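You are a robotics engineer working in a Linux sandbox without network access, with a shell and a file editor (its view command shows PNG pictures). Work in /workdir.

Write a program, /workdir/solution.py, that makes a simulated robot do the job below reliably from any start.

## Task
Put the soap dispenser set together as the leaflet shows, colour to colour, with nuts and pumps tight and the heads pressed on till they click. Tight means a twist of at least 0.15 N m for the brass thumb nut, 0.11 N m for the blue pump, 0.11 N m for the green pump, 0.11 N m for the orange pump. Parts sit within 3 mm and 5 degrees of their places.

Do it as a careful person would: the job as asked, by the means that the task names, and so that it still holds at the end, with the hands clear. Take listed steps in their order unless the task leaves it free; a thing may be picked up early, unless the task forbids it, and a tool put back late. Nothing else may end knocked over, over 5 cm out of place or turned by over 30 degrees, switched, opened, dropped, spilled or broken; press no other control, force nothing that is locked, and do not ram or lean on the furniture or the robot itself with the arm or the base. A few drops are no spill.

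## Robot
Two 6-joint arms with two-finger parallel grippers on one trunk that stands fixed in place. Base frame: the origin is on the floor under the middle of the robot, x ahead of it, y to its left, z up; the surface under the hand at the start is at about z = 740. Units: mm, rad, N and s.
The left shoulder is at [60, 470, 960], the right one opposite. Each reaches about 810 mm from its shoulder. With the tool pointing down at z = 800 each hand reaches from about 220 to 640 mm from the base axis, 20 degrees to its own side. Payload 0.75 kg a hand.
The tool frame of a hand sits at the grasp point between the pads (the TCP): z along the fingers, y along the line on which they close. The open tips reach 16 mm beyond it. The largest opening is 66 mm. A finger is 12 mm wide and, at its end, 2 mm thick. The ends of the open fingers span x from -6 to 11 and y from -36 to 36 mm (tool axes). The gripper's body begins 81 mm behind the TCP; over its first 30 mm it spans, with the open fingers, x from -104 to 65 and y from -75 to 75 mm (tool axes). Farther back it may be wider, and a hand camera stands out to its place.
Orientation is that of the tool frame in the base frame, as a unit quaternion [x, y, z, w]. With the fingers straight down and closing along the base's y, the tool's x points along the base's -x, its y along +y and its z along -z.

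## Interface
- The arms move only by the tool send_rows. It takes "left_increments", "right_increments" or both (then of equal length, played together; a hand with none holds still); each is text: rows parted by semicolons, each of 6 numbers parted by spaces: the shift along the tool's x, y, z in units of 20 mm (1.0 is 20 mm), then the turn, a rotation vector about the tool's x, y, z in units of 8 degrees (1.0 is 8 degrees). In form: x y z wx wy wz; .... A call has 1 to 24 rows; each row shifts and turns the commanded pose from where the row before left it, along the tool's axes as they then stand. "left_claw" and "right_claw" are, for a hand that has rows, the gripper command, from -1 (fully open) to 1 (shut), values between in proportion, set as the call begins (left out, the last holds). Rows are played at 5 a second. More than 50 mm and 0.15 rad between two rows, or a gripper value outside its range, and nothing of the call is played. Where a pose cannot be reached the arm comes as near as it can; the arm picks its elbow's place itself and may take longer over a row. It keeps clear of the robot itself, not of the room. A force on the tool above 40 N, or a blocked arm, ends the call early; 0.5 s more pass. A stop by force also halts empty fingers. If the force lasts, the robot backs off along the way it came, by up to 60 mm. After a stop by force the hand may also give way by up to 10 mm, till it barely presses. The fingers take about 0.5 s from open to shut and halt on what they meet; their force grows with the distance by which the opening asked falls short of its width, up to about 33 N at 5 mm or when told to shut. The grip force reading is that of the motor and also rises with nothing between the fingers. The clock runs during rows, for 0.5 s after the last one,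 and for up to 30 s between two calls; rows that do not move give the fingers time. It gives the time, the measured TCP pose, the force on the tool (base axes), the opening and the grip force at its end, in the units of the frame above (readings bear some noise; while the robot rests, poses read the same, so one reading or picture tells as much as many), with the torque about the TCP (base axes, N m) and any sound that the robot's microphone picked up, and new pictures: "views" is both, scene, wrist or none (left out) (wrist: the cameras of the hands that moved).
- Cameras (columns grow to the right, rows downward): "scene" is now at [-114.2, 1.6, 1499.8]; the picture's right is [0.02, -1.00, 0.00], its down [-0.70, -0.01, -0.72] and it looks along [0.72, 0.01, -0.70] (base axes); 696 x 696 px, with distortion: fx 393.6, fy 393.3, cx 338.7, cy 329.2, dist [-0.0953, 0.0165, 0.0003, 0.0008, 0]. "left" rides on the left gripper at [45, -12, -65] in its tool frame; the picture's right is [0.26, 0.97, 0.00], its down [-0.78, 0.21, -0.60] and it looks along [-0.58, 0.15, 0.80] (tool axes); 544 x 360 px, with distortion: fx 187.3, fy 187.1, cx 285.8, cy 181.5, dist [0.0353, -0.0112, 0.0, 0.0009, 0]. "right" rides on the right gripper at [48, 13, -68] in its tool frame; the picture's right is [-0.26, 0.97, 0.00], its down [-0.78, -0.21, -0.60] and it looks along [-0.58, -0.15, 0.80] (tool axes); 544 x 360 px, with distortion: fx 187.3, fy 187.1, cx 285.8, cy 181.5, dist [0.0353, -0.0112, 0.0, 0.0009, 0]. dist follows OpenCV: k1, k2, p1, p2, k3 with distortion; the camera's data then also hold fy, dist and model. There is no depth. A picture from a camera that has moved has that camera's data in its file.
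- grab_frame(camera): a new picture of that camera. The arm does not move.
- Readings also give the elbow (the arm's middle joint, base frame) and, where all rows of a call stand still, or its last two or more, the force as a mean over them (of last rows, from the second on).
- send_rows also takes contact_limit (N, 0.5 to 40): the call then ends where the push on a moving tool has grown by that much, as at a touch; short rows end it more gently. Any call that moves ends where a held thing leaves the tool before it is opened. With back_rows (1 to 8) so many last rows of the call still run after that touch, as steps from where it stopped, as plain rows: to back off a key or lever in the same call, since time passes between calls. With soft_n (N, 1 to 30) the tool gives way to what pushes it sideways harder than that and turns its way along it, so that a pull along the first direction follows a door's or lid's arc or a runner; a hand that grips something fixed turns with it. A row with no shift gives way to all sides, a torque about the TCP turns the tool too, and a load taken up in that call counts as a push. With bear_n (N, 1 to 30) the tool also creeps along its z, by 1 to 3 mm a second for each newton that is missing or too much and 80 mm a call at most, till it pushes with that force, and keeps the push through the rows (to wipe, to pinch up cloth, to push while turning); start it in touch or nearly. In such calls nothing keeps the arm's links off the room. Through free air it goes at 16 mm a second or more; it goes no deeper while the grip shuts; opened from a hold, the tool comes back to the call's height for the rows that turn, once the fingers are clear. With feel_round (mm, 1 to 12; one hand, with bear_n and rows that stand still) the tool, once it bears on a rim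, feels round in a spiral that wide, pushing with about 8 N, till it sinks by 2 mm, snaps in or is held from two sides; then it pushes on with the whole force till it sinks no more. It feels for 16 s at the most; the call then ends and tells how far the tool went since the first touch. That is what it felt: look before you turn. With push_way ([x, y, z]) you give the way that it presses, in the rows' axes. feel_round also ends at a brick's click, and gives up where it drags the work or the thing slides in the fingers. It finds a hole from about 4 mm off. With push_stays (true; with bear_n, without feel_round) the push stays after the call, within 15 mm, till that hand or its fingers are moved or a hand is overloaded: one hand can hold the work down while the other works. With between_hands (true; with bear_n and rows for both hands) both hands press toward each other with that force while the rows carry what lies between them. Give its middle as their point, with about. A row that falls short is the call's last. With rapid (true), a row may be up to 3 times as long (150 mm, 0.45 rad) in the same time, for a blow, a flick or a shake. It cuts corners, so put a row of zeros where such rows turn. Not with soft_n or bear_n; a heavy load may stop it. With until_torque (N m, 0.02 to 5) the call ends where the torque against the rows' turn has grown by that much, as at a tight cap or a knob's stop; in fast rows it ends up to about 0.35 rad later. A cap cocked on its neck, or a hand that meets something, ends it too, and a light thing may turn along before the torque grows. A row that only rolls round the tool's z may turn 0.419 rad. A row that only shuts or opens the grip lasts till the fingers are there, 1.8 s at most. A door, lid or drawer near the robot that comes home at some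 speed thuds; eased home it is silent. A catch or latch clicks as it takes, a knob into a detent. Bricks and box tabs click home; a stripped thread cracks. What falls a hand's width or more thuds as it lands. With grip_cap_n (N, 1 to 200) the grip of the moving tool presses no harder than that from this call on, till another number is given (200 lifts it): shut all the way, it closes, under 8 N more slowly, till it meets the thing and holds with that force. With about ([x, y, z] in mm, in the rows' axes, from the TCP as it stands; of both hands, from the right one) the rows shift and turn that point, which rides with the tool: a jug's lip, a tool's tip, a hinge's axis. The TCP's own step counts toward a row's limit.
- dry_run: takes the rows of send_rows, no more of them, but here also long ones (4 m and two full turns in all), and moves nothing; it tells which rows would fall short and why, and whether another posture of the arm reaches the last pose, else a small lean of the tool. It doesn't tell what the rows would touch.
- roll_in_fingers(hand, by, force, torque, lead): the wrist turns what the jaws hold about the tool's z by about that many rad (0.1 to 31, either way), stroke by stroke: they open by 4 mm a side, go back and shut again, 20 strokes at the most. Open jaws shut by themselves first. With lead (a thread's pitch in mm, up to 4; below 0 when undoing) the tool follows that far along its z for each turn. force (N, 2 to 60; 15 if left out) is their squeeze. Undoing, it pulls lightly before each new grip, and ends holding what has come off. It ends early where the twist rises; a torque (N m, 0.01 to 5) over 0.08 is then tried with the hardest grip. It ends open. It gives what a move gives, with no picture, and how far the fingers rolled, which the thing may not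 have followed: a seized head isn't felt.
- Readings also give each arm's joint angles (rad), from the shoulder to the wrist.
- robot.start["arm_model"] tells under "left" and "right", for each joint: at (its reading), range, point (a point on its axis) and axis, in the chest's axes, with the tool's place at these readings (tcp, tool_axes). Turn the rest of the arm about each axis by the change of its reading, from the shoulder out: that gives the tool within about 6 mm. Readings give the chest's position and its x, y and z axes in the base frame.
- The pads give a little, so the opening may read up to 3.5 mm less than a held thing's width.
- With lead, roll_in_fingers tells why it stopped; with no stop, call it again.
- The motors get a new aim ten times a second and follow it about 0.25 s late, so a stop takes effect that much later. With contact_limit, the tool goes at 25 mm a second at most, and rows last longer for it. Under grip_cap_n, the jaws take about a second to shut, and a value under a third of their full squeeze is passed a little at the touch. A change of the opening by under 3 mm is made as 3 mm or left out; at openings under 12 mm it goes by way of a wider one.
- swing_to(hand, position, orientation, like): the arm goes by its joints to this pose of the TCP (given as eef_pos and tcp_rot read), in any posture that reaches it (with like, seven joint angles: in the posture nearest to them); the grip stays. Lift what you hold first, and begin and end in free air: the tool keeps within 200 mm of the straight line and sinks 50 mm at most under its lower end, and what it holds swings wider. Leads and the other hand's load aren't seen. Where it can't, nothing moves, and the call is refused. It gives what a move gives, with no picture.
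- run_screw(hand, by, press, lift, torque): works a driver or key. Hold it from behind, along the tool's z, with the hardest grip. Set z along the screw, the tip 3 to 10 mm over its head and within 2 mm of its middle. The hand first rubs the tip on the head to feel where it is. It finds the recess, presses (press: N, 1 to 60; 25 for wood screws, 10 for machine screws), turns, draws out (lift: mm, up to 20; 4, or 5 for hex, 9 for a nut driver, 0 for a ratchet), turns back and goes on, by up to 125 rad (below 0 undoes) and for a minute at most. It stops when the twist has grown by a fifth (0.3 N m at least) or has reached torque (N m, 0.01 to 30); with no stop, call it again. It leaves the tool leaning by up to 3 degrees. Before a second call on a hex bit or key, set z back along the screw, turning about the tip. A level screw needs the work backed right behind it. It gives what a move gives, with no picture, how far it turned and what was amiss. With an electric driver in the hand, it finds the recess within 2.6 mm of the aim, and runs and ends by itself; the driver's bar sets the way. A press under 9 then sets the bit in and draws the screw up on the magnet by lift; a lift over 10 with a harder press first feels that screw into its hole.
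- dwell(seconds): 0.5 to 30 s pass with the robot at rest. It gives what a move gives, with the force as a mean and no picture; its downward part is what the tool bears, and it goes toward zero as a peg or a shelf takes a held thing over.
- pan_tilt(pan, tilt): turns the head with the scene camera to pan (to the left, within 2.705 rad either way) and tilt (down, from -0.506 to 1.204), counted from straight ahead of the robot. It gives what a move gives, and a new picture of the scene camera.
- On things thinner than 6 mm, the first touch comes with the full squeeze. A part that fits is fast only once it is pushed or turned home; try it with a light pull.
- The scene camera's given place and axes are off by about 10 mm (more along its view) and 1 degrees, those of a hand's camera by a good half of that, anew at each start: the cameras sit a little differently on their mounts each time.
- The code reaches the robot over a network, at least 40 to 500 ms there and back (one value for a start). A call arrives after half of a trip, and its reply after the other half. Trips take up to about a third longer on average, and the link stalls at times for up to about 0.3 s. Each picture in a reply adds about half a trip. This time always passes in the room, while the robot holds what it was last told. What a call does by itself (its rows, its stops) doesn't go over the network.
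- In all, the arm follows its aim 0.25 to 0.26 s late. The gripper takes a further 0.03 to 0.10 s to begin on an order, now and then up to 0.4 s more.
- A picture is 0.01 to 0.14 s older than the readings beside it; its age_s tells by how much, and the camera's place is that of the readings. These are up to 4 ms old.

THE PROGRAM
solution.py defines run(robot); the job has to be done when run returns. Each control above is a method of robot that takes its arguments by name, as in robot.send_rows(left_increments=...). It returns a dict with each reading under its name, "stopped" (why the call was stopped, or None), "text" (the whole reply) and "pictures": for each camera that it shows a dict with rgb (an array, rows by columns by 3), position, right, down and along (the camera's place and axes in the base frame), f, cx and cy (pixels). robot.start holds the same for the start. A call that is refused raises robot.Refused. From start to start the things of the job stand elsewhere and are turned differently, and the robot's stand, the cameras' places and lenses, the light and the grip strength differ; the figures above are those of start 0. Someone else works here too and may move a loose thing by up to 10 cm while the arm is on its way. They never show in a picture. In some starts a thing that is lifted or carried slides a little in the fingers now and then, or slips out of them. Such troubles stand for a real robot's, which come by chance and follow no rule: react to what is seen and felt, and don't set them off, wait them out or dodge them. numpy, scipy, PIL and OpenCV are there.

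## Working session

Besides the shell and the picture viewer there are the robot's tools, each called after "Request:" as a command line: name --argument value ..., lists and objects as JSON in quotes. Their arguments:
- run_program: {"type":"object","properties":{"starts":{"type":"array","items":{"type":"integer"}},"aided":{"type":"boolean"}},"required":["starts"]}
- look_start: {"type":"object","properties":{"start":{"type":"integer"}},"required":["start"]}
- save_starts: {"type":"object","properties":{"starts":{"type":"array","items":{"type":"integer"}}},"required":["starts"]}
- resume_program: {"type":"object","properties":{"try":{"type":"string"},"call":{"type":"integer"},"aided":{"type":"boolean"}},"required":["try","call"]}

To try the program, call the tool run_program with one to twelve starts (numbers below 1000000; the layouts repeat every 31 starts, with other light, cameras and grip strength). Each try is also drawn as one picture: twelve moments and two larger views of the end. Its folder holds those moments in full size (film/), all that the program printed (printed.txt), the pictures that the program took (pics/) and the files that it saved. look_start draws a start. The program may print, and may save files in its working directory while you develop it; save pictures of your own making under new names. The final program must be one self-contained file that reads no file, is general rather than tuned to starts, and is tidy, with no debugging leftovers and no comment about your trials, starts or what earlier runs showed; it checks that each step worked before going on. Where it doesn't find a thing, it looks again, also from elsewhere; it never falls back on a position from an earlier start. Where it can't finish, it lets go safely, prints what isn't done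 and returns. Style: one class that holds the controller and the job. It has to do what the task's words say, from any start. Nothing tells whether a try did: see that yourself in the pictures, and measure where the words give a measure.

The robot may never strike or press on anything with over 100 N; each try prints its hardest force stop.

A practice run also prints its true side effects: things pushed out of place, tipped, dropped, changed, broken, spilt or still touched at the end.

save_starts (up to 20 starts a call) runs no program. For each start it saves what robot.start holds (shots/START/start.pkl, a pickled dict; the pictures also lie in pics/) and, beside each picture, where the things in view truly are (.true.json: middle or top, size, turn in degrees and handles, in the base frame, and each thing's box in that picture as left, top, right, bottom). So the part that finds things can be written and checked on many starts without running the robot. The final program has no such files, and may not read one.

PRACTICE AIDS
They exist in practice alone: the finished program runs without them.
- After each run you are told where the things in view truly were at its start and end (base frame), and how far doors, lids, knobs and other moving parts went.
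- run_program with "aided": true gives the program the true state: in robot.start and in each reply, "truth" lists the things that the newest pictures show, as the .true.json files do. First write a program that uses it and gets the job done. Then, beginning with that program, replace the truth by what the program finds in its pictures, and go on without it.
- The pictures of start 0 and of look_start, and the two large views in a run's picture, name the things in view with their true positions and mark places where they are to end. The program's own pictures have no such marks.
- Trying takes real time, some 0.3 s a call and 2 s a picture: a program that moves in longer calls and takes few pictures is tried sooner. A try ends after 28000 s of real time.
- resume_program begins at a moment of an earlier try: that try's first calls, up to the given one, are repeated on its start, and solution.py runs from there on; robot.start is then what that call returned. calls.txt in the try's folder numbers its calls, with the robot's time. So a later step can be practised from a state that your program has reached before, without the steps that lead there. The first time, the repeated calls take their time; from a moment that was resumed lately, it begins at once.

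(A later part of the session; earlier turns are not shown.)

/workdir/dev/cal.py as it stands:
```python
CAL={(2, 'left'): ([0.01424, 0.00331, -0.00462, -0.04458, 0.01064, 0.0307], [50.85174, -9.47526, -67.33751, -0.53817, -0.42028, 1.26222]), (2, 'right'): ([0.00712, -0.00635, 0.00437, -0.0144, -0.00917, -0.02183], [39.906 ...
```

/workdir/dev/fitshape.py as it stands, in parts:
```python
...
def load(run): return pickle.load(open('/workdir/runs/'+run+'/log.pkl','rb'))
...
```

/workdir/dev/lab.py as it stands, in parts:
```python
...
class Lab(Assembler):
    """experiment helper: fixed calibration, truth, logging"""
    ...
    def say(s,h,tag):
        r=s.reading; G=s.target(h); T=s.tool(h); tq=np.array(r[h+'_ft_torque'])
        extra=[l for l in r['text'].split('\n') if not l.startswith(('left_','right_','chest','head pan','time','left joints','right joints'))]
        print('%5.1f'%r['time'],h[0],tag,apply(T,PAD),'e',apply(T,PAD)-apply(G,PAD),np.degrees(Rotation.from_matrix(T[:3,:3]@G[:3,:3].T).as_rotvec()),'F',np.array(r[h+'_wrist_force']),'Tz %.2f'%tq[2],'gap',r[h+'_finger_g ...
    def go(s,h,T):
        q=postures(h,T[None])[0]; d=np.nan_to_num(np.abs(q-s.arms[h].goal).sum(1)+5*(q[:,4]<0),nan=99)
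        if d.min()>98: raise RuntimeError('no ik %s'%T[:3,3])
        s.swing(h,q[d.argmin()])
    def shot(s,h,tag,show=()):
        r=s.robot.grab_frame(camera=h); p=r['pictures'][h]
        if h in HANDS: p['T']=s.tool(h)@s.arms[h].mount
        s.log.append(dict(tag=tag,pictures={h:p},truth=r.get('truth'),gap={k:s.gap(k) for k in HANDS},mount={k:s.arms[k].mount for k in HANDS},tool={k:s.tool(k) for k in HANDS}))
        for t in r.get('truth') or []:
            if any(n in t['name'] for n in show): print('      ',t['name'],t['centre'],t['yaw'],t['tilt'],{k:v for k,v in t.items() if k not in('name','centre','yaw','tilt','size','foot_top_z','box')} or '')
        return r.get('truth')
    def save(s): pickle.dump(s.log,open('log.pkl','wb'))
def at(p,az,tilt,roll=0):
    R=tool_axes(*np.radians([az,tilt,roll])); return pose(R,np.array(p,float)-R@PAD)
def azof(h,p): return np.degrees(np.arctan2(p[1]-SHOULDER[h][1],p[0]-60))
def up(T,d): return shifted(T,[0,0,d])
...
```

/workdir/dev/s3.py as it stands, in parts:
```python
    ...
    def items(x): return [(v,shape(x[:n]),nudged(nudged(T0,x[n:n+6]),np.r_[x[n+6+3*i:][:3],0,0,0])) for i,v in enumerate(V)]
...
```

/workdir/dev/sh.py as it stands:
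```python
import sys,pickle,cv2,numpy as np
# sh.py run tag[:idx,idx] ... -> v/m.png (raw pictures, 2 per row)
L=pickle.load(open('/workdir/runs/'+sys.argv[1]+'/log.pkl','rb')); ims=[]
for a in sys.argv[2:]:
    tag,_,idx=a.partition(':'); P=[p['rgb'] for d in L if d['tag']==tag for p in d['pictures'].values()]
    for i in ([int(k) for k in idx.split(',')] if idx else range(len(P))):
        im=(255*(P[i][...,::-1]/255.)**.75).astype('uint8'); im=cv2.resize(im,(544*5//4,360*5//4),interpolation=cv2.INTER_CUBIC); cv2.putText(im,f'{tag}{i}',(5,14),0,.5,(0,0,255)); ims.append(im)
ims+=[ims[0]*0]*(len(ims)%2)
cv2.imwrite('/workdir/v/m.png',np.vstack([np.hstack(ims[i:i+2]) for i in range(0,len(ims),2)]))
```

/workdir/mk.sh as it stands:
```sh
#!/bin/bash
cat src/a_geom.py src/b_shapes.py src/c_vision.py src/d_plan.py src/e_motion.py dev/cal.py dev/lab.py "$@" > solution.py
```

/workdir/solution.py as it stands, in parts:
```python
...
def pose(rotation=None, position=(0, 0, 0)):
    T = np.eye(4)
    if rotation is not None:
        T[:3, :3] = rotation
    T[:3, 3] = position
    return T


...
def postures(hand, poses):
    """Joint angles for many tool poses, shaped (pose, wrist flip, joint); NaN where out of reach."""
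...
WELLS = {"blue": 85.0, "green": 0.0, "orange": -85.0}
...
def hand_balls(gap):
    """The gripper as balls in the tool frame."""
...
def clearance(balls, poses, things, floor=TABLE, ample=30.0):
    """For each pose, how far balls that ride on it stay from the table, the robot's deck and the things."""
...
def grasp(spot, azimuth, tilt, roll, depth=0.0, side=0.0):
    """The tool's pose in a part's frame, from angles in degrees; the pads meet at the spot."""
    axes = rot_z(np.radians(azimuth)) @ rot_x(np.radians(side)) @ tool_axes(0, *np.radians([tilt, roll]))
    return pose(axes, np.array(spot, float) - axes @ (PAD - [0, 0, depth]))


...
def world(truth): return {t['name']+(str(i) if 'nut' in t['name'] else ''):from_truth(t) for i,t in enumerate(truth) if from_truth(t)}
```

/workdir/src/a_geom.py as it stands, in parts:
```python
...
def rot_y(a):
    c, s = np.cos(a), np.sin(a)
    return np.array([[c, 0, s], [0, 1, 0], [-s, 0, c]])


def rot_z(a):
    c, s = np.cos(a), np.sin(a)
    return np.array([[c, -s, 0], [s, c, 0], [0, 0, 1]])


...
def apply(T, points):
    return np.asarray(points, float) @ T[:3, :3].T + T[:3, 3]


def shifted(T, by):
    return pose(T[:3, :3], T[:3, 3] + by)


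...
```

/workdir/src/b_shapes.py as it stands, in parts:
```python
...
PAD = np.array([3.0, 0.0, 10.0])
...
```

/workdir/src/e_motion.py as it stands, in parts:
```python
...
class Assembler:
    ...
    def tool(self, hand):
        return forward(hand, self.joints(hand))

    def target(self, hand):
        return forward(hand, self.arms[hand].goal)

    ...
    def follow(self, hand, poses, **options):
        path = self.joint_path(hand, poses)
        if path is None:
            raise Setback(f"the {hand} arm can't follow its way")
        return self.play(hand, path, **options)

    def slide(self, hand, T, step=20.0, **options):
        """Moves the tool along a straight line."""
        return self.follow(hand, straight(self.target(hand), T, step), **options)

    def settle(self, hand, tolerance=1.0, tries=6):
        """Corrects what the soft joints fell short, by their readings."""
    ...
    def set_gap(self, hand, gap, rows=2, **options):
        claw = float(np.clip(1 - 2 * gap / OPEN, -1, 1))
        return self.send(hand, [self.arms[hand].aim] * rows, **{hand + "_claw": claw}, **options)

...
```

View /workdir/start0/pics/000_scene.png

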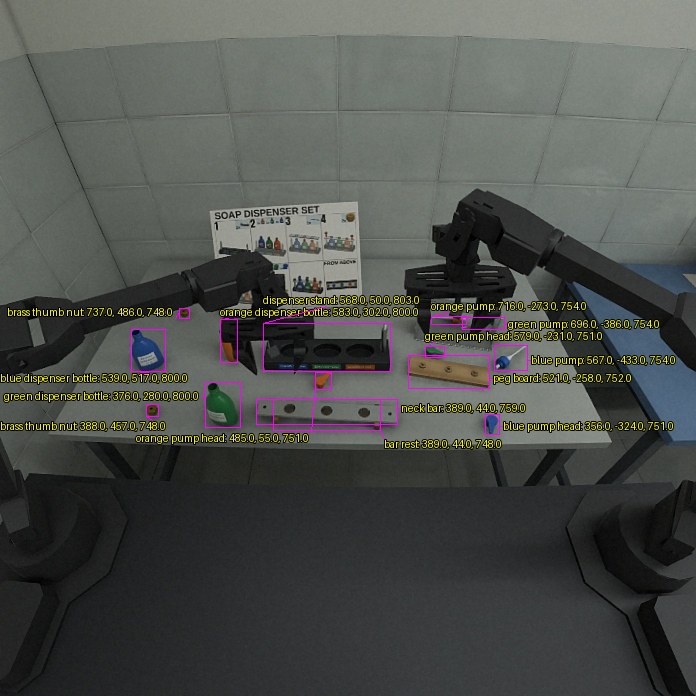

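```bash
cd /workdir && cat > dev/t1.py <<'E'
exec(open('/workdir/solution.py').read())
import json,glob
T={}
for f in glob.glob('/workdir/shots/2/pics/*.true.json'):
    for t in json.load(open(f))['things']: T[t['name'],tuple(t['centre'])]=t
W=world(T.values())
for c,y in WELLS.items(): W[c+' dispenser bottle'].T=pose(None,[469,50+y,750])
W['neck bar'].T=pose(None,[469,50,847])
for name in ('orange pump','blue pump','green pump'):
  P=W[name]; others={k:w for k,w in W.items() if k!=name}
  for h in 'right',:
   for gap in 44,38:
    par=[(a,t,r,s) for a in range(0,360,10) for t in range(30,160,10) for r in (0,180) for s in (0,)]
    Ts=np.array([P.T@grasp((0,0,9),*p[:3],0,p[3]) for p in par]); t0=time.time()
    ok=np.isfinite(postures(h,Ts)).all(2).any(1); cl=clearance(hand_balls(gap),Ts,others.values())
    best=np.argsort(-(cl-99*~ok))[:5]
    print(name,h,gap,ok.sum())
    for i in best: print('   ',par[i],round(cl[i],1),Ts[i][:3,2]*10,[(k,round(float(c),1)) for k,w in others.items() for c in clearance(hand_balls(gap),Ts[i:i+1],[w],floor=0) if c<8])
E
python3 dev/t1.py
```

```text
orange pump right 44 255
    (160, 110, 0, 0) 0.4 [ 4.8  0.7 -8.8] [('dispenser stand', 0.4)]
    (160, 120, 0, 0) 0.2 [ 5.6  2.  -8. ] [('dispenser stand', 0.2)]
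    (160, 110, 180, 0) 0.2 [ 4.8  0.7 -8.8] [('dispenser stand', 0.2)]
    (160, 140, 0, 0) 0.2 [ 6.7  4.5 -5.9] [('peg board', 2.9), ('dispenser stand', 0.2)]
    (160, 130, 0, 0) 0.2 [ 6.2  3.3 -7.1] [('dispenser stand', 0.2)]
orange pump right 38 255
    (160, 140, 0, 0) 2.0 [ 6.7  4.5 -5.9] [('peg board', 2.9), ('dispenser stand', 2.4)]
    (160, 100, 180, 0) 2.0 [ 3.8 -0.7 -9.2] [('dispenser stand', 2.1)]
    (160, 130, 180, 0) 2.0 [ 6.2  3.3 -7.1] [('dispenser stand', 2.2)]
    (170, 130, 0, 0) 1.9 [ 5.2  4.2 -7.4] [('dispenser stand', 1.9)]
    (170, 120, 180, 0) 1.9 [ 4.5  3.  -8.4] [('dispenser stand', 1.9)]
blue pump right 44 103
    (180, 140, 0, 0) -5.3 [ 1.9  7.6 -6.2] [('neck bar', -5.3), ('orange dispenser bottle', -4.6), ('pump holder', -9.7), ('dispenser stand', -16.8)]
    (190, 150, 0, 0) -5.4 [ 1.3  8.8 -4.6] [('neck bar', -3.7), ('orange dispenser bottle', 6.3), ('pump holder', -14.5), ('dispenser stand', -10.1)]
    (170, 150, 0, 0) -5.4 [ 3.   8.4 -4.6] [('neck bar', 0.5), ('orange dispenser bottle', -4.4), ('pump holder', -34.4), ('dispenser stand', -23.9)]
    (140, 130, 180, 0) -5.4 [ 6.4  5.2 -5.6] [('neck bar', -28.2), ('orange dispenser bottle', -25.7), ('pump holder', -22.5), ('dispenser stand', -31.8)]
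    (140, 100, 180, 0) -5.5 [ 6.6  0.4 -7.5] [('neck bar', -30.2), ('green dispenser bottle', -5.7), ('orange dispenser bottle', -30.8), ('pump holder', 2.0), ('dispenser stand', -20.6)]
blue pump right 38 103
    (180, 140, 0, 0) -5.3 [ 1.9  7.6 -6.2] [('neck bar', -5.3), ('orange dispenser bottle', -4.6), ('pump holder', -9.7), ('dispenser stand', -16.8)]
    (130, 100, 180, 0) -5.4 [ 7.8  0.1 -6.3] [('neck bar', -29.9), ('green dispenser bottle', -13.5), ('orange dispenser bottle', -32.8), ('orange pump', 2.0), ('dispenser stand', -25.2)]
    (190, 150, 0, 0) -5.4 [ 1.3  8.8 -4.6] [('neck bar', -3.7), ('orange dispenser bottle', 6.3), ('pump holder', -14.5), ('dispenser stand', -10.6)]
    (170, 150, 0, 0) -5.4 [ 3.   8.4 -4.6] [('neck bar', 0.5), ('orange dispenser bottle', -4.4), ('pump holder', -34.4), ('dispenser stand', -23.4)]
    (130, 100, 0, 0) -5.4 [ 7.8  0.1 -6.3] [('neck bar', -30.4), ('blue dispenser bottle', 7.3), ('green dispenser bottle', -28.1), ('orange dispenser bottle', -33.0), ('dispenser stand', -24.9)]
green pump right 44 435
    (170, 130, 0, 0) 6.1 [-3.8 -7.4 -5.5] []
    (170, 80, 0, 0) 6.0 [-1.9 -0.4 -9.8] [('neck bar', 6.2), ('blue dispenser bottle', 6.2), ('green dispenser bottle', 6.2), ('orange dispenser bottle', 6.2), ('brass thumb nut4', 6.2), ('brass thumb nut5', 6.2), ('blue pump', 6.2), ('blue pump head', 6.2), ('green pump head', 6.2), ('orange pump', 6.2), ('orange pump head', 6.2), ('pump holder', 6.2), ('peg board', 6.2), ('dispenser stand', 6.2), ('bar rest', 6.2)]
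    (170, 90, 180, 0) 5.8 [-2.5 -2.  -9.5] [('neck bar', 6.9), ('blue dispenser bottle', 6.9), ('green dispenser bottle', 6.9), ('orange dispenser bottle', 6.9), ('brass thumb nut4', 6.9), ('brass thumb nut5', 6.9), ('blue pump', 6.9), ('blue pump head', 6.9), ('green pump head', 6.9), ('orange pump', 6.9), ('orange pump head', 6.9), ('pump holder', 6.9), ('peg board', 6.9), ('dispenser stand', 6.9), ('bar rest', 6.9)]
    (170, 110, 180, 0) 5.8 [-3.4 -5.  -8. ] []
    (170, 120, 0, 0) 5.8 [-3.6 -6.3 -6.8] []
green pump right 38 435
    (170, 130, 0, 0) 6.5 [-3.8 -7.4 -5.5] []
    (170, 90, 180, 0) 6.3 [-2.5 -2.  -9.5] [('neck bar', 6.9), ('blue dispenser bottle', 6.9), ('green dispenser bottle', 6.9), ('orange dispenser bottle', 6.9), ('brass thumb nut4', 6.9), ('brass thumb nut5', 6.9), ('blue pump', 6.9), ('blue pump head', 6.9), ('green pump head', 6.9), ('orange pump', 6.9), ('orange pump head', 6.9), ('pump holder', 6.9), ('peg board', 6.9), ('dispenser stand', 6.9), ('bar rest', 6.9)]
    (170, 110, 180, 0) 6.3 [-3.4 -5.  -8. ] []
    (170, 120, 0, 0) 6.3 [-3.6 -6.3 -6.8] []
    (170, 100, 180, 0) 6.2 [-3.  -3.6 -8.8] []
```

```bash
cd /workdir && cat crop.py && python3 crop.py shots/2/pics/000_scene.png 280 300 560 500 4 v/m.png; python3 - <<'E'
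import json,glob
for s in range(31):
    T={}
    for f in glob.glob(f'/workdir/shots/{s}/pics/*.true.json'):
        for t in json.load(open(f))['things']: T[t['name'],tuple(t['centre'])]=t
    st=[t for t in T.values() if 'stand' in t['name']][0]['centre']
    print(s,st[:2],[(t['name'][0],[int(c) for c in t['centre']],int(t['yaw']),t['tilt']) for t in T.values() if t['name'].endswith('pump')],[t['centre'][:2] for t in T.values() if 'holder' in t['name']])
E
```

```text
import sys, cv2
p=sys.argv[1]; x0,y0,x1,y1=map(int,sys.argv[2:6]); s=float(sys.argv[6]); out=sys.argv[7] if len(sys.argv)>7 else 'v/c.png'
im=cv2.imread(p)[y0:y1,x0:x1]
cv2.imwrite(out,cv2.resize(im,None,fx=s,fy=s,interpolation=cv2.INTER_CUBIC))
0 [568.0, 50.0] [('b', [567, -433, 754], -52, 88), ('g', [696, -386, 754], 108, 88), ('o', [716, -273, 754], 82, 88)] []
1 [468.0, 100.0] [('b', [363, 80, 754], 106, 88), ('g', [551, -62, 754], -143, 88), ('o', [430, -138, 754], 173, 88)] [[504.0, -235.0]]
2 [468.0, 50.0] [('b', [545, -73, 754], -104, 88), ('g', [229, -151, 746], 72, 74), ('o', [378, -113, 755], -130, 89)] [[488.0, -270.0]]
3 [468.0, 0.0] [('b', [467, -445, 754], 159, 88), ('g', [244, -137, 754], -105, 88), ('o', [448, -371, 758], 114, 88)] [[490.0, -335.0]]
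4 [518.0, 150.0] [('b', [703, -167, 754], 2, 88), ('g', [668, -116, 753], -5, 80), ('o', [441, 61, 754], 80, 88)] [[589.0, -187.0]]
5 [468.0, 50.0] [('b', [590, -279, 754], -127, 88), ('g', [547, -63, 754], -102, 88), ('o', [415, -189, 757], 178, 87)] [[482.0, -301.0]]
6 [468.0, 0.0] [('b', [652, -145, 754], 57, 88), ('g', [317, -427, 754], 135, 88), ('o', [491, -445, 754], 77, 88)] [[546.0, -358.0]]
7 [468.0, 50.0] [('b', [532, -212, 754], -21, 88), ('g', [478, -476, 754], -104, 88), ('o', [598, -20, 754], 0, 88)] [[466.0, -324.0]]
8 [518.0, -50.0] [('b', [612, -200, 754], -146, 88), ('g', [580, -267, 758], 51, 88), ('o', [454, -380, 752], -158, 81)] [[538.0, -370.0]]
9 [418.0, 50.0] [('b', [533, -161, 754], -134, 88), ('g', [524, -17, 754], 52, 88), ('o', [393, -189, 754], 69, 88)] [[438.0, -270.0]]
10 [418.0, -50.0] [('b', [564, -78, 754], -40, 88), ('g', [604, -311, 754], 17, 88), ('o', [434, -363, 754], 93, 88)] [[508.0, -388.0]]
11 [518.0, -50.0] [('b', [454, -372, 754], 89, 88), ('g', [487, -444, 754], -180, 89), ('o', [681, -159, 754], -63, 88)] [[538.0, -370.0]]
12 [468.0, 100.0] [('b', [547, -188, 754], 136, 88), ('g', [542, -88, 754], -113, 88), ('o', [572, 71, 754], 50, 88)] [[488.0, -220.0]]
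13 [518.0, 100.0] [('b', [697, -340, 754], -164, 88), ('g', [582, -170, 754], 174, 88), ('o', [537, -363, 754], 156, 88)] [[635.0, -239.0]]
14 [468.0, 50.0] [('b', [400, -483, 754], 129, 88), ('g', [236, -303, 754], 96, 88), ('o', [608, -6, 754], 60, 88)] [[488.0, -270.0]]
15 [468.0, 50.0] [('b', [535, -369, 754], -65, 88), ('g', [568, -88, 754], 139, 88), ('o', [561, 60, 754], 133, 88)] [[564.0, -281.0]]
16 [468.0, -100.0] [('b', [621, -175, 753], 171, 86), ('g', [630, -559, 754], -136, 88), ('o', [610, -88, 754], 89, 88)] [[522.0, -477.0]]
17 [468.0, 0.0] [('b', [604, -341, 754], -174, 88), ('g', [398, -473, 754], 88, 88), ('o', [269, -446, 754], -99, 88)] [[530.0, -288.0]]
18 [468.0, 100.0] [('b', [313, -348, 755], 54, 89), ('g', [610, 55, 754], 113, 88), ('o', [434, -104, 754], -40, 88)] [[488.0, -220.0]]
19 [468.0, 150.0] [('b', [598, -280, 754], 55, 88), ('g', [414, -56, 754], 101, 88), ('o', [600, 114, 754], -123, 88)] [[563.0, -155.0]]
20 [518.0, -50.0] [('b', [651, -328, 754], -161, 88), ('g', [456, -391, 754], 104, 88), ('o', [316, -472, 754], 154, 88)] [[538.0, -370.0]]
21 [518.0, 150.0] [('b', [615, -245, 754], -62, 88), ('g', [607, 54, 754], 75, 88), ('o', [629, -57, 754], 45, 88)] [[538.0, -170.0]]
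22 [468.0, 100.0] [('b', [274, -293, 753], 170, 87), ('g', [359, -381, 754], -11, 88), ('o', [604, -129, 754], -87, 88)] [[513.0, -184.0]]
23 [468.0, 0.0] [('b', [374, -466, 754], 17, 88), ('g', [549, -466, 754], -40, 88), ('o', [470, -366, 753], -18, 87)] [[524.0, -372.0]]
24 [468.0, 150.0] [('b', [442, -279, 758], -85, 88), ('g', [539, -279, 754], -161, 88), ('o', [580, 151, 754], 62, 88)] [[488.0, -160.0]]
25 [518.0, 50.0] [('b', [591, -465, 754], -122, 88), ('g', [524, -377, 754], -27, 88), ('o', [628, -205, 754], 45, 88)] [[560.0, -310.0]]
26 [468.0, 0.0] [('b', [555, -177, 754], -173, 88), ('o', [465, -315, 754], 19, 88)] [[492.0, -342.0]]
27 [518.0, 50.0] [('b', [591, -385, 754], 138, 88), ('g', [435, -103, 755], -159, 89), ('o', [661, -143, 754], 91, 88)] [[513.0, -292.0]]
28 [468.0, 0.0] [('b', [521, -393, 754], -9, 88), ('g', [552, 47, 754], -125, 88), ('o', [314, -317, 755], 13, 89)] [[525.0, -312.0]]
29 [468.0, 0.0] [('b', [459, -509, 754], 148, 88), ('g', [571, 32, 754], -88, 88), ('o', [577, -329, 754], 3, 88)] [[454.0, -365.0]]
30 [468.0, -50.0] [('b', [528, -469, 754], 137, 88), ('g', [461, -400, 754], -88, 88), ('o', [227, -209, 754], 88, 88)] [[518.0, -395.0]]
```

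View /workdir/v/m.png

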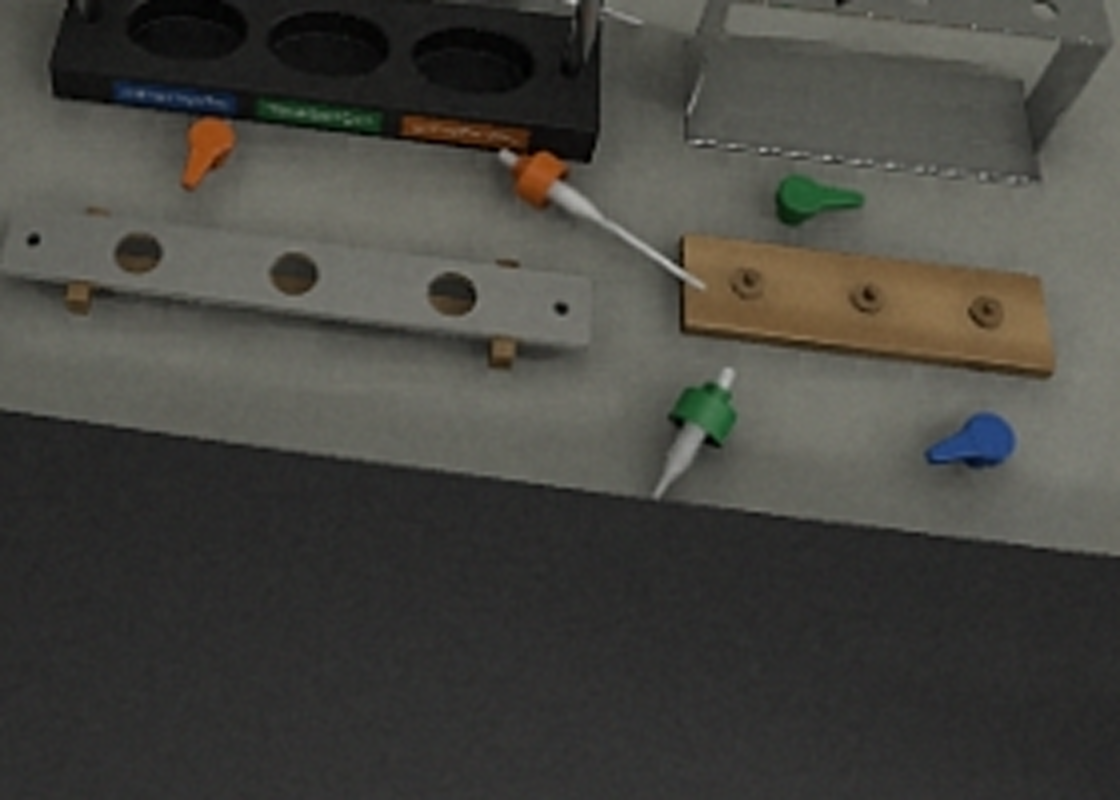

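```bash
cd /workdir
cat > dev/e14.py <<'E'
def where(x,h,name,zmin=700,tag='s'):
    t=x.shot(h,tag); n=[q for q in t if name==q['name'] and q['centre'][2]>zmin]; st=[(q['centre'][:2],q['yaw']) for q in t if 'stand' in q['name']]
    if not n: return None
    n=n[0]; return np.array(n['centre']),n['yaw'],n['tilt'],st
def run(robot):
    x=Lab(robot,2); h=R; N='green pump'
    try:
        x.go(L,up(x.tool(L),80)); x.go(L,at([330,400,1050],-10,0))
        Rm=rot_z(np.radians(162))@rot_y(-np.radians(74)); P=pose(Rm,np.array([229,-151,746])+30*Rm[:,2])
        g=grasp((0,0,9),180,60,0); G=P@g
        if not np.isfinite(postures(h,G[None])).all(2).any(): g=grasp((0,0,9),180,60,180); G=P@g
        print(G, postures(h,G[None]))
        x.go(h,up(G,190)); x.set_gap(h,50); x.slide(h,up(G,40)); x.shot(h,'p0'); x.slide(h,G); x.settle(h); x.say(h,'at'); x.set_gap(h,0,3,grip_cap_n=200); x.say(h,'shut'); print(where(x,h,N,tag='p1'))
        x.slide(h,up(G,190)); print(where(x,h,N,tag='p1'))
        B=np.array([469,50,870.]); W=pose(rot_z(np.radians(35-180)),B+[0,0,106])@g
        x.go(h,up(W,20)); x.slide(h,W,8); x.settle(h,1); x.say(h,'over'); print(where(x,h,N,tag='p2'))
    finally: x.save()
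E
./mk.sh dev/e14.py
```

```text
(no output)
```

Request:
resume_program --try "018_start2" --call 241 --aided true

```text
start 2: the program ran to its end; ended at 453 s after 17 calls; force stops 0; side effects: ds green pump is still touched; ds green pump does not stay where it was left; picture: runs/021_start2/film.png
truly, at the start (base frame, mm): neck bar middle [313.0, 50.0, 759.0], turned -90.0 degrees; blue dispenser bottle middle [396.0, 351.0, 800.0], turned 3.0 degrees; green dispenser bottle middle [271.0, 261.0, 800.0], turned -144.0 degrees; orange dispenser bottle middle [270.0, 388.0, 800.0], turned 152.0 degrees; brass thumb nut middle [453.0, 451.0, 748.0], turned -121.0 degrees; brass thumb nut middle [612.0, 96.0, 748.0], turned 17.0 degrees; blue pump middle [545.0, -73.0, 754.0], turned -104.0 degrees; blue pump head middle [264.0, -304.0, 751.0], turned -155.0 degrees; green pump middle [229.0, -151.0, 746.0], turned 72.0 degrees; green pump head middle [408.0, -236.0, 751.0], turned 3.0 degrees; orange pump middle [378.0, -113.0, 755.0], turned -130.0 degrees; orange pump head middle [386.0, 111.0, 751.0], turned -102.0 degrees; pump holder middle [488.0, -270.0, 794.0], turned -90.0 degrees; peg board middle [348.0, -260.0, 752.0], turned -90.0 degrees; dispenser stand middle [468.0, 50.0, 803.0], turned -90.0 degrees; bar rest middle [313.0, 50.0, 748.0], turned -90.0 degrees
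truly, at the end (base frame, mm): neck bar middle [468.0, 50.0, 850.0], turned -90.0 degrees; blue dispenser bottle middle [469.0, 134.0, 810.0], turned -90.0 degrees; green dispenser bottle middle [469.0, 49.0, 810.0], turned -91.0 degrees; orange dispenser bottle middle [469.0, -35.0, 810.0], turned 90.0 degrees; brass thumb nut middle [469.0, 193.0, 862.0], turned 169.0 degrees; brass thumb nut middle [612.0, 96.0, 748.0], turned 17.0 degrees; blue pump head middle [264.0, -304.0, 751.0], turned -155.0 degrees; green pump middle [473.0, 55.0, 944.0], turned 150.0 degrees; green pump head middle [408.0, -236.0, 751.0], turned 3.0 degrees; orange pump middle [378.0, -113.0, 755.0], turned -130.0 degrees; orange pump head middle [386.0, 111.0, 751.0], turned -102.0 degrees; dispenser stand middle [469.0, 50.0, 803.0], turned -90.0 degrees; bar rest middle [315.0, 50.0, 748.0], turned -90.0 degrees; leaflet middle [757.0, 50.0, 873.0], turned -90.0 degrees; pump holder middle [488.0, -270.0, 794.0], turned -90.0 degrees; peg board middle [348.0, -260.0, 752.0], turned -90.0 degrees
[[  -0.9    0.3   -0.2  269.7]
 [   0.3    1.     0.1 -164.2]
 [   0.2   -0.    -1.   765.7]
 [   0.     0.     0.     1. ]] [[[ 0.8  0.5  2.   0.3  0.8  0.9]
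  [ 0.8  0.5  2.  -2.8 -0.8 -2.2]]]
442.9 r at [ 265.2 -163.2  757. ] e [ 0.5 -0.6  0.3] [-0.2  0.1  0.1] F [-3.  -4.2 -3.1] Tz -0.06 gap 50.0 0.1 
444.6 r shut [ 265.3 -163.   757.4] e [ 0.6 -0.5  0.7] [-0.2  0.1  0.1] F [-2.4 -1.7  0.2] Tz -0.08 gap 29.2 33.1 
(array([ 228., -149.,  746.]), 78.0, 73, [([469.0, 50.0], -90.0)])
(array([ 232., -151.,  929.]), 83.0, 62, [([469.0, 50.0], -90.0)])
452.4 r over [468.4  50.3 985.5] e [-0.6  0.3  0.5] [-0.1 -0.1 -0. ] F [1.3 2.4 3.7] Tz -0.25 gap 28.9 32.7 
(array([473.,  55., 945.]), 150.0, 12, [([469.0, 50.0], -90.0)])
```

```bash
cd /workdir && python3 dev/sh.py 021_start2 p0 p1 p2; cat dev/fitshape.py
```

```text
import pickle,sys
exec(open('/workdir/src/a_geom.py').read()); exec(open('/workdir/src/c_vision.py').read())
np.set_printoptions(suppress=True,linewidth=170,precision=2)
def load(run): return pickle.load(open('/workdir/runs/'+run+'/log.pkl','rb'))
def views(L,tag):
    out=[]
    for d in L:
        if d['tag']==tag:
            for h,p in d['pictures'].items():
                if h!='scene': v=new_view(p,p['T']); v.h=h; v.d=d; out.append(v)
    return out
def S(*p,holes=()): return Record(pieces=list(p),holes=holes)
def fitparams(items,x0,spread,reaches=(6,4,3,2,2)):
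    """items(x)-> list of (view,shape,T); numeric refit by re-deriving outline"""
    x=np.array(x0,float); spread=np.array(spread,float)
    for reach in reaches:
        ms=[match_edges(v,s,T,reach) for v,s,T in items(x)]
        def gaps(x):
            out=[]
            for m,(v,s,T) in zip(ms,items(x)):
                g=np.zeros(len(m.points))
                for k,pc in enumerate(s.pieces):
                    if not hasattr(m,'own'): m.own=np.argmin([np.abs((m.points@p.planes[:,:3].T+p.planes[:,3]).max(-1)) for p in s.pieces],0); 
                    sel=m.own==k
                    if not sel.any(): continue
                    # support function of the piece along the normal of the plane through eye and the edge tangent
                    tg=m.normals[sel]@[[0,1],[-1,0]]
                    un=lambda e:np.c_[cv2.undistortPoints(e[:,None],v.K,v.lens)[:,0],np.ones(len(e))]
                    n=unit(np.cross(un(m.edges[sel]),un(m.edges[sel]+tg))); n*=np.sign((n*un(m.edges[sel]+m.normals[sel])).sum(1))[:,None]
                    c=apply(inverse(v.T)@T,pc.corners); g[sel]=(n@c.T).max(1)/np.linalg.norm(apply(inverse(v.T)@T,m.points[sel]),axis=1)*v.K[0,0]
                out.append(g*m.weight)
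            return np.concatenate(out)
        x,sd=robust_fit(gaps,x,np.array(x0,float),spread,.35*reach+.2)
    print('med',np.median(np.abs(gaps(x))).round(2)); return x,sd
def draw(v,s,T,scale=3,pad=15,size=None):
    P,px,n,c=outline(v,s,T,spacing=2); im=(255*(v.rgb[...,::-1].clip(0,255)/255)**.8).astype('uint8')
    if not len(px): return np.zeros((10,10,3),'uint8')
    a=np.maximum(px.min(0)-pad,0).astype(int); b=(px.max(0)+pad).astype(int); im=im[a[1]:b[1],a[0]:b[0]]
    if size: scale=size/max(im.shape[:2])
    im=cv2.resize(im,None,fx=scale,fy=scale,interpolation=cv2.INTER_CUBIC)
    for p in ((px-a+.5)*scale-.5).round().astype(int): cv2.circle(im,tuple(map(int,p)),0,(255,0,255),-1)
    return im
def grid(ims,n,out='/workdir/v/m.png'):
    ims=list(ims); h=max(i.shape[0] for i in ims); w=max(i.shape[1] for i in ims)
    ims=[np.pad(i,((0,h-i.shape[0]),(0,w-i.shape[1]),(0,0))) for i in ims]; ims+=[ims[0]*0]*(-len(ims)%n)
    cv2.imwrite(out,np.vstack([np.hstack(ims[i:i+n]) for i in range(0,len(ims),n)]))
def hide_fingers(v,gap=None):
    g=(v.d['gap'][v.h] if gap is None else gap)/2
    ps=[]
    for s in (1,-1):
        ps.append(convex([(x,s*(g+y),z) for z,xs,ys in ((17.5,(-1.5,9),(-.5,3)),(-30,(-20,23),(2,25)),(-58,(-30,25),(3,32))) for x in xs for y in ys],None))
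        ps.append(box((10,36),(s*(g+1),s*(g+28)),(-60,-34),None))
    T=v.T; v.T=v.d['mount'][v.h]; paint(v.hidden,v,ps,np.eye(4)); v.T=T
    v.hidden=cv2.dilate(v.hidden,np.ones((5,5),'uint8')); return v
```

View /workdir/v/m.png

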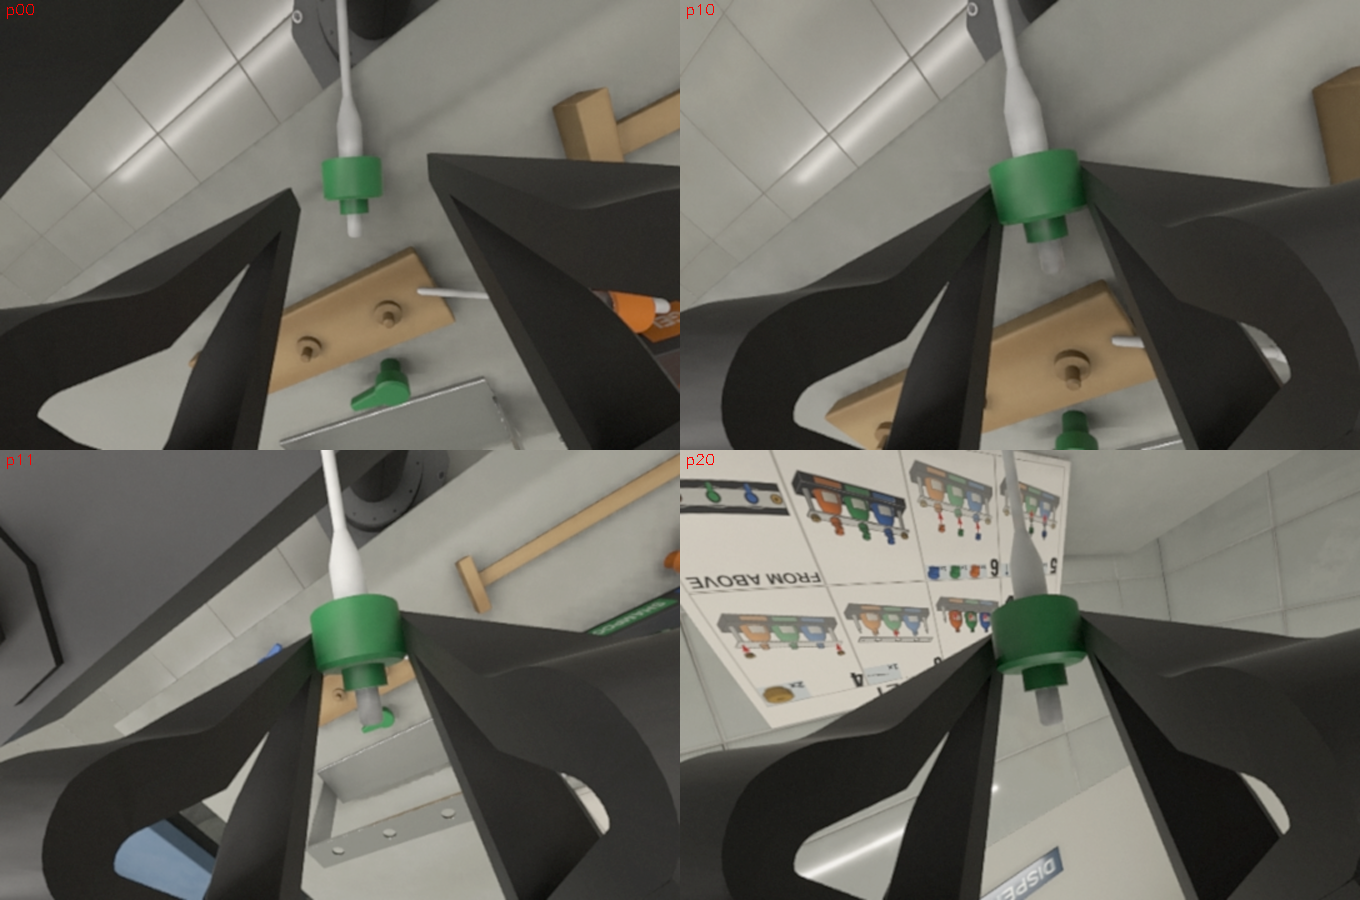

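```bash
cd /workdir && tail -3 runs/021_start2/calls.txt; cat > dev/e15.py <<'E'
def where(x,h,name,zmin=700,tag='s'):
    t=x.shot(h,tag); n=[q for q in t if name==q['name'] and q['centre'][2]>zmin]; st=[(q['centre'][:2],q['yaw']) for q in t if 'stand' in q['name']]
    if not n: return None
    n=n[0]; return np.array(n['centre']),n['yaw'],n['tilt'],st
def run(robot):
    x=Lab(robot,2); h=R; N='green pump'
    try:
        g=grasp((0,0,9),180,48,0)
        B=np.array([469,49.5,870.]); W=pose(rot_z(np.radians(35-180)),B+[0,0,106])@g
        x.go(h,up(W,10)); x.slide(h,W,8); x.settle(h,1); x.say(h,'over'); print(where(x,h,N,tag='p2'))
        W=up(W,-70); x.slide(h,W,8); x.settle(h,.7); c=where(x,h,N,tag='p2'); print(c)
        W=shifted(W,np.r_[(B-c[0]+apply(x.tool(h),PAD)-apply(W,PAD))[:2],0])
        x.slide(h,W,4); x.settle(h,.7); W=up(W,-24); x.slide(h,W,4)
        for k in range(1,9):
            x.slide(h,up(W,-6-3*k),1.5); x.say(h,'down'); print(where(x,h,N,tag='p3'))
            if apply(x.tool(h),PAD)[2]>apply(x.target(h),PAD)[2]+4: break
        x.set_gap(h,50); print(where(x,h,N,tag='p4'))
        x.slide(h,x.target(h)@pose(None,[0,0,-40])); x.slide(h,up(x.target(h),60)); n=where(x,h,N,tag='p4'); print(n)
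    finally: x.save()
E
./mk.sh dev/e15.py
```

```text
256 451.0 s swing_to
257 452.4 s send_rows
258 452.7 s grab_frame
```

Request:
resume_program --try "021_start2" --call 257 --aided true

```text
start 2: the program ran to its end; ended at 481 s after 23 calls; force stops 0; side effects: none; picture: runs/022_start2/film.png
truly, at the start (base frame, mm): neck bar middle [313.0, 50.0, 759.0], turned -90.0 degrees; blue dispenser bottle middle [396.0, 351.0, 800.0], turned 3.0 degrees; green dispenser bottle middle [271.0, 261.0, 800.0], turned -144.0 degrees; orange dispenser bottle middle [270.0, 388.0, 800.0], turned 152.0 degrees; brass thumb nut middle [453.0, 451.0, 748.0], turned -121.0 degrees; brass thumb nut middle [612.0, 96.0, 748.0], turned 17.0 degrees; blue pump middle [545.0, -73.0, 754.0], turned -104.0 degrees; blue pump head middle [264.0, -304.0, 751.0], turned -155.0 degrees; green pump middle [229.0, -151.0, 746.0], turned 72.0 degrees; green pump head middle [408.0, -236.0, 751.0], turned 3.0 degrees; orange pump middle [378.0, -113.0, 755.0], turned -130.0 degrees; orange pump head middle [386.0, 111.0, 751.0], turned -102.0 degrees; pump holder middle [488.0, -270.0, 794.0], turned -90.0 degrees; peg board middle [348.0, -260.0, 752.0], turned -90.0 degrees; dispenser stand middle [468.0, 50.0, 803.0], turned -90.0 degrees; bar rest middle [313.0, 50.0, 748.0], turned -90.0 degrees
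truly, at the end (base frame, mm): neck bar middle [468.0, 50.0, 850.0], turned -90.0 degrees; blue dispenser bottle middle [469.0, 134.0, 810.0], turned -90.0 degrees; green dispenser bottle middle [469.0, 49.0, 810.0], turned -90.0 degrees; orange dispenser bottle middle [469.0, -35.0, 810.0], turned 90.0 degrees; brass thumb nut middle [469.0, 193.0, 862.0], turned 169.0 degrees; brass thumb nut middle [612.0, 96.0, 748.0], turned 17.0 degrees; blue pump middle [545.0, -73.0, 754.0], turned -104.0 degrees; blue pump head middle [264.0, -304.0, 751.0], turned -155.0 degrees; green pump middle [469.0, 49.0, 830.0], turned 154.0 degrees; green pump head middle [408.0, -236.0, 751.0], turned 3.0 degrees; orange pump middle [378.0, -113.0, 755.0], turned -130.0 degrees; orange pump head middle [386.0, 111.0, 751.0], turned -102.0 degrees; dispenser stand middle [469.0, 50.0, 803.0], turned -90.0 degrees; bar rest middle [315.0, 50.0, 748.0], turned -90.0 degrees; leaflet middle [757.0, 50.0, 873.0], turned -90.0 degrees; pump holder middle [488.0, -270.0, 794.0], turned -90.0 degrees
456.4 r over [468.6  50.1 985.7] e [-0.4  0.6  0.7] [ 0.3 -0.   0.2] F [-3.2 -5.8  0.8] Tz -0.13 gap 28.9 33.4 
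(array([466.,  50., 944.]), 151.0, 2, [([469.0, 50.0], -90.0)])
(array([466.,  50., 874.]), 151.0, 2, [([469.0, 50.0], -90.0)])
474.2 r down [472.7  49.5 886.5] e [0.7 0.3 4.5] [ 0.5 -0.4  0. ] F [2.1 2.7 4.3] Tz -0.19 gap 28.9 32.9 
(array([470.,  50., 845.]), 151.0, 2, [([469.0, 50.0], -90.0)])
(array([469.,  49., 830.]), 154.0, 0, [([469.0, 50.0], -90.0)])
(array([469.,  49., 830.]), 154.0, 0, [([469.0, 50.0], -90.0)])
```

```bash
cd /workdir && tail -2 runs/022_start2/calls.txt; cat > dev/e16.py <<'E'
def where(x,h,name,zmin=700,tag='s'):
    t=x.shot(h,tag); n=[q for q in t if name==q['name'] and q['centre'][2]>zmin]; st=[(q['centre'][:2],q['yaw']) for q in t if 'stand' in q['name']]
    if not n: return None
    n=n[0]; return np.array(n['centre']),n['yaw'],n['tilt'],st
def run(robot):
    x=Lab(robot,2); N='green pump'
    try:
        x.go(R,at([330,-300,1050],10,0)); h=L; d=np.array([-1.5,1.5,0])
        c=np.array([469,49,870.])+d; tilt=15; m=azof(h,c); hi,lo=m+60,m-60; print(m)
        x.go(h,up(at(c,hi,tilt),90)); x.set_gap(h,44); x.slide(h,up(at(c,hi,tilt),35)); x.shot(h,'p5'); x.slide(h,at(c,hi,tilt),8)
        for k in range(9):
            x.settle(h,1.2,2); x.set_gap(h,0,3,grip_cap_n=10); x.say(h,'shut')
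            for a,b in ((hi,m),(m,lo)):
                x.follow(h,[at(c,az,tilt) for az in np.linspace(a,b,10)[1:]],push=[0,0,-2,0,0,0]); tz=x.reading[h+'_ft_torque']@x.tool(h)[:3,2]; x.say(h,'  turn tool-z %.2f'%tz)
            x.set_gap(h,42); n=where(x,h,N,tag='p6'); print(k,n,[(q['centre'],q['yaw']) for q in x.log[-1]['truth'] if 'green disp' in q['name']])
            c=n[0]+d+[0,0,39]
            x.follow(h,[at(c,az,tilt) for az in np.linspace(lo,hi,16)[1:]],push=np.zeros(6))
    finally: x.save()
E
./mk.sh dev/e16.py
```

```text
279 480.3 s send_rows
280 480.6 s grab_frame
```

Request:
resume_program --try "022_start2" --call 280 --aided true

```text
start 2: the program ran to its end; ended at 618 s after 64 calls; force stops 0; side effects: none; picture: runs/023_start2/film.png
truly, at the start (base frame, mm): neck bar middle [313.0, 50.0, 759.0], turned -90.0 degrees; blue dispenser bottle middle [396.0, 351.0, 800.0], turned 3.0 degrees; green dispenser bottle middle [271.0, 261.0, 800.0], turned -144.0 degrees; orange dispenser bottle middle [270.0, 388.0, 800.0], turned 152.0 degrees; brass thumb nut middle [453.0, 451.0, 748.0], turned -121.0 degrees; brass thumb nut middle [612.0, 96.0, 748.0], turned 17.0 degrees; blue pump middle [545.0, -73.0, 754.0], turned -104.0 degrees; blue pump head middle [264.0, -304.0, 751.0], turned -155.0 degrees; green pump middle [229.0, -151.0, 746.0], turned 72.0 degrees; green pump head middle [408.0, -236.0, 751.0], turned 3.0 degrees; orange pump middle [378.0, -113.0, 755.0], turned -130.0 degrees; orange pump head middle [386.0, 111.0, 751.0], turned -102.0 degrees; pump holder middle [488.0, -270.0, 794.0], turned -90.0 degrees; peg board middle [348.0, -260.0, 752.0], turned -90.0 degrees; dispenser stand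 middle [468.0, 50.0, 803.0], turned -90.0 degrees; bar rest middle [313.0, 50.0, 748.0], turned -90.0 degrees
truly, at the end (base frame, mm): neck bar middle [468.0, 49.0, 850.0], turned -90.0 degrees; blue dispenser bottle middle [469.0, 134.0, 810.0], turned -90.0 degrees; green dispenser bottle middle [469.0, 49.0, 810.0], turned -89.0 degrees; orange dispenser bottle middle [469.0, -35.0, 810.0], turned 90.0 degrees; brass thumb nut middle [469.0, 193.0, 862.0], turned 169.0 degrees; brass thumb nut middle [612.0, 96.0, 748.0], turned 17.0 degrees; blue pump middle [545.0, -73.0, 754.0], turned -104.0 degrees; blue pump head middle [264.0, -304.0, 751.0], turned -155.0 degrees; green pump middle [469.0, 49.0, 826.0], turned -25.0 degrees; green pump head middle [408.0, -236.0, 751.0], turned 3.0 degrees; orange pump middle [378.0, -113.0, 755.0], turned -130.0 degrees; orange pump head middle [386.0, 111.0, 751.0], turned -102.0 degrees; dispenser stand middle [469.0, 50.0, 803.0], turned -90.0 degrees; bar rest middle [315.0, 50.0, 748.0], turned -90.0 degrees; leaflet middle [757.0, 50.0, 873.0], turned -90.0 degrees; peg board middle [348.0, -260.0, 752.0], turned -90.0 degrees
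0.07 [467.9  50.6 865.1] e [ 0.4  0.1 -0.9] [0.1 0.3 0.5] F [-11.9  10.3   1.8] Tz 0.13 gap 29.3 8.0 
3 (array([468.,  50., 826.]), 41.0, 0, [([469.0, 50.0], -90.0)]) [([468.0, 50.0, 810.0], -95.0)]
550.6 l shut [467.8  52.1 865. ] e [ 1.3  0.6 -0. ] [ 0.2 -0.   0.3] F [-10.7  13.    0.9] Tz -0.04 gap 29.0 9.2 
553.2 l   turn tool-z -0.03 [467.7  51.2 864.5] e [ 1.2 -0.3 -0.5] [0.2 0.2 1. ] F [ 10.2 -11.3   3.1] Tz 0.07 gap 29.0 9.1 
555.9 l   turn tool-z -0.12 [467.1  52.4 862.2] e [ 0.6  0.9 -2.8] [0.1 0.6 1.3] F [-11.8   9.1   0.7] Tz 0.21 gap 29.9 9.5 
4 (array([468.,  50., 826.]), -32.0, 0, [([469.0, 50.0], -90.0)]) [([468.0, 50.0, 810.0], -96.0)]
564.4 l shut [467.9  51.2 865.1] e [ 1.4 -0.3  0.1] [-0.1 -0.1  0.3] F [-2.   2.3  1.5] Tz 0.00 gap 29.8 8.2 
567.1 l   turn tool-z -0.13 [466.9  52.  862.6] e [ 0.4  0.5 -2.4] [-0.1  0.5  1.3] F [ 8.3 -8.3 -0.4] Tz 0.17 gap 29.9 11.1 
570.0 l   turn tool-z -0.19 [468.1  53.2 861.3] e [ 1.6  1.7 -3.7] [0.4 0.5 1.3] F [-7.   7.8  0.5] Tz 0.23 gap 29.8 10.6 
5 (array([469.,  50., 826.]), -32.0, 0, [([469.0, 50.0], -90.0)]) [([469.0, 50.0, 810.0], -96.0)]
579.1 l shut [468.5  50.9 864.9] e [ 1.  -0.6 -0.1] [ 0.2 -0.  -0.1] F [-5.3  6.5  0.3] Tz -0.04 gap 29.8 9.9 
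581.7 l   turn tool-z -0.19 [467.2  51.9 862.3] e [-0.3  0.4 -2.7] [0.  0.4 1.2] F [  9.  -10.1   0.2] Tz 0.22 gap 29.9 10.3 
584.4 l   turn tool-z -0.16 [468.2  52.4 861. ] e [ 0.7  0.9 -4. ] [0.5 0.7 1.1] F [-11.4   8.9   0.2] Tz 0.24 gap 29.9 9.9 
6 (array([469.,  50., 826.]), -32.0, 0, [([469.0, 50.0], -90.0)]) [([469.0, 50.0, 810.0], -96.0)]
592.7 l shut [467.9  51.4 865.2] e [ 0.4 -0.1  0.2] [ 0.1 -0.1  0.1] F [-4.   4.7  1.7] Tz 0.06 gap 29.4 9.2 
595.4 l   turn tool-z -0.11 [467.5  51.5 862.8] e [ 0.   0.  -2.2] [-0.   0.5  1.2] F [ 11.4 -11.7   1.1] Tz 0.15 gap 29.8 10.1 
598.1 l   turn tool-z -0.17 [468.4  53.1 861.2] e [ 0.9  1.6 -3.8] [0.5 0.6 1.4] F [-12.1  10.2   0.1] Tz 0.25 gap 29.8 10.5 
7 (array([469.,  49., 826.]), -32.0, 0, [([469.0, 50.0], -90.0)]) [([469.0, 49.0, 810.0], -96.0)]
606.2 l shut [468.5  50.4 865.5] e [ 1.  -0.1  0.5] [ 0.1 -0.2 -0.2] F [ 2.9 -2.1  3.3] Tz 0.06 gap 29.5 8.5 
608.9 l   turn tool-z -0.11 [467.4  51.5 862.2] e [-0.1  1.  -2.8] [0.3 0.5 1.2] F [ 11.  -12.4   1.2] Tz 0.15 gap 30.0 8.5 
612.1 l   turn tool-z -0.15 [468.9  51.9 861. ] e [ 1.4  1.4 -4. ] [0.6 0.9 1. ] F [-13.2  10.7  -0.1] Tz 0.23 gap 29.8 11.4 
8 (array([470.,  49., 826.]), -32.0, 1, [([469.0, 50.0], -90.0)]) [([469.0, 49.0, 810.0], -96.0)]
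```

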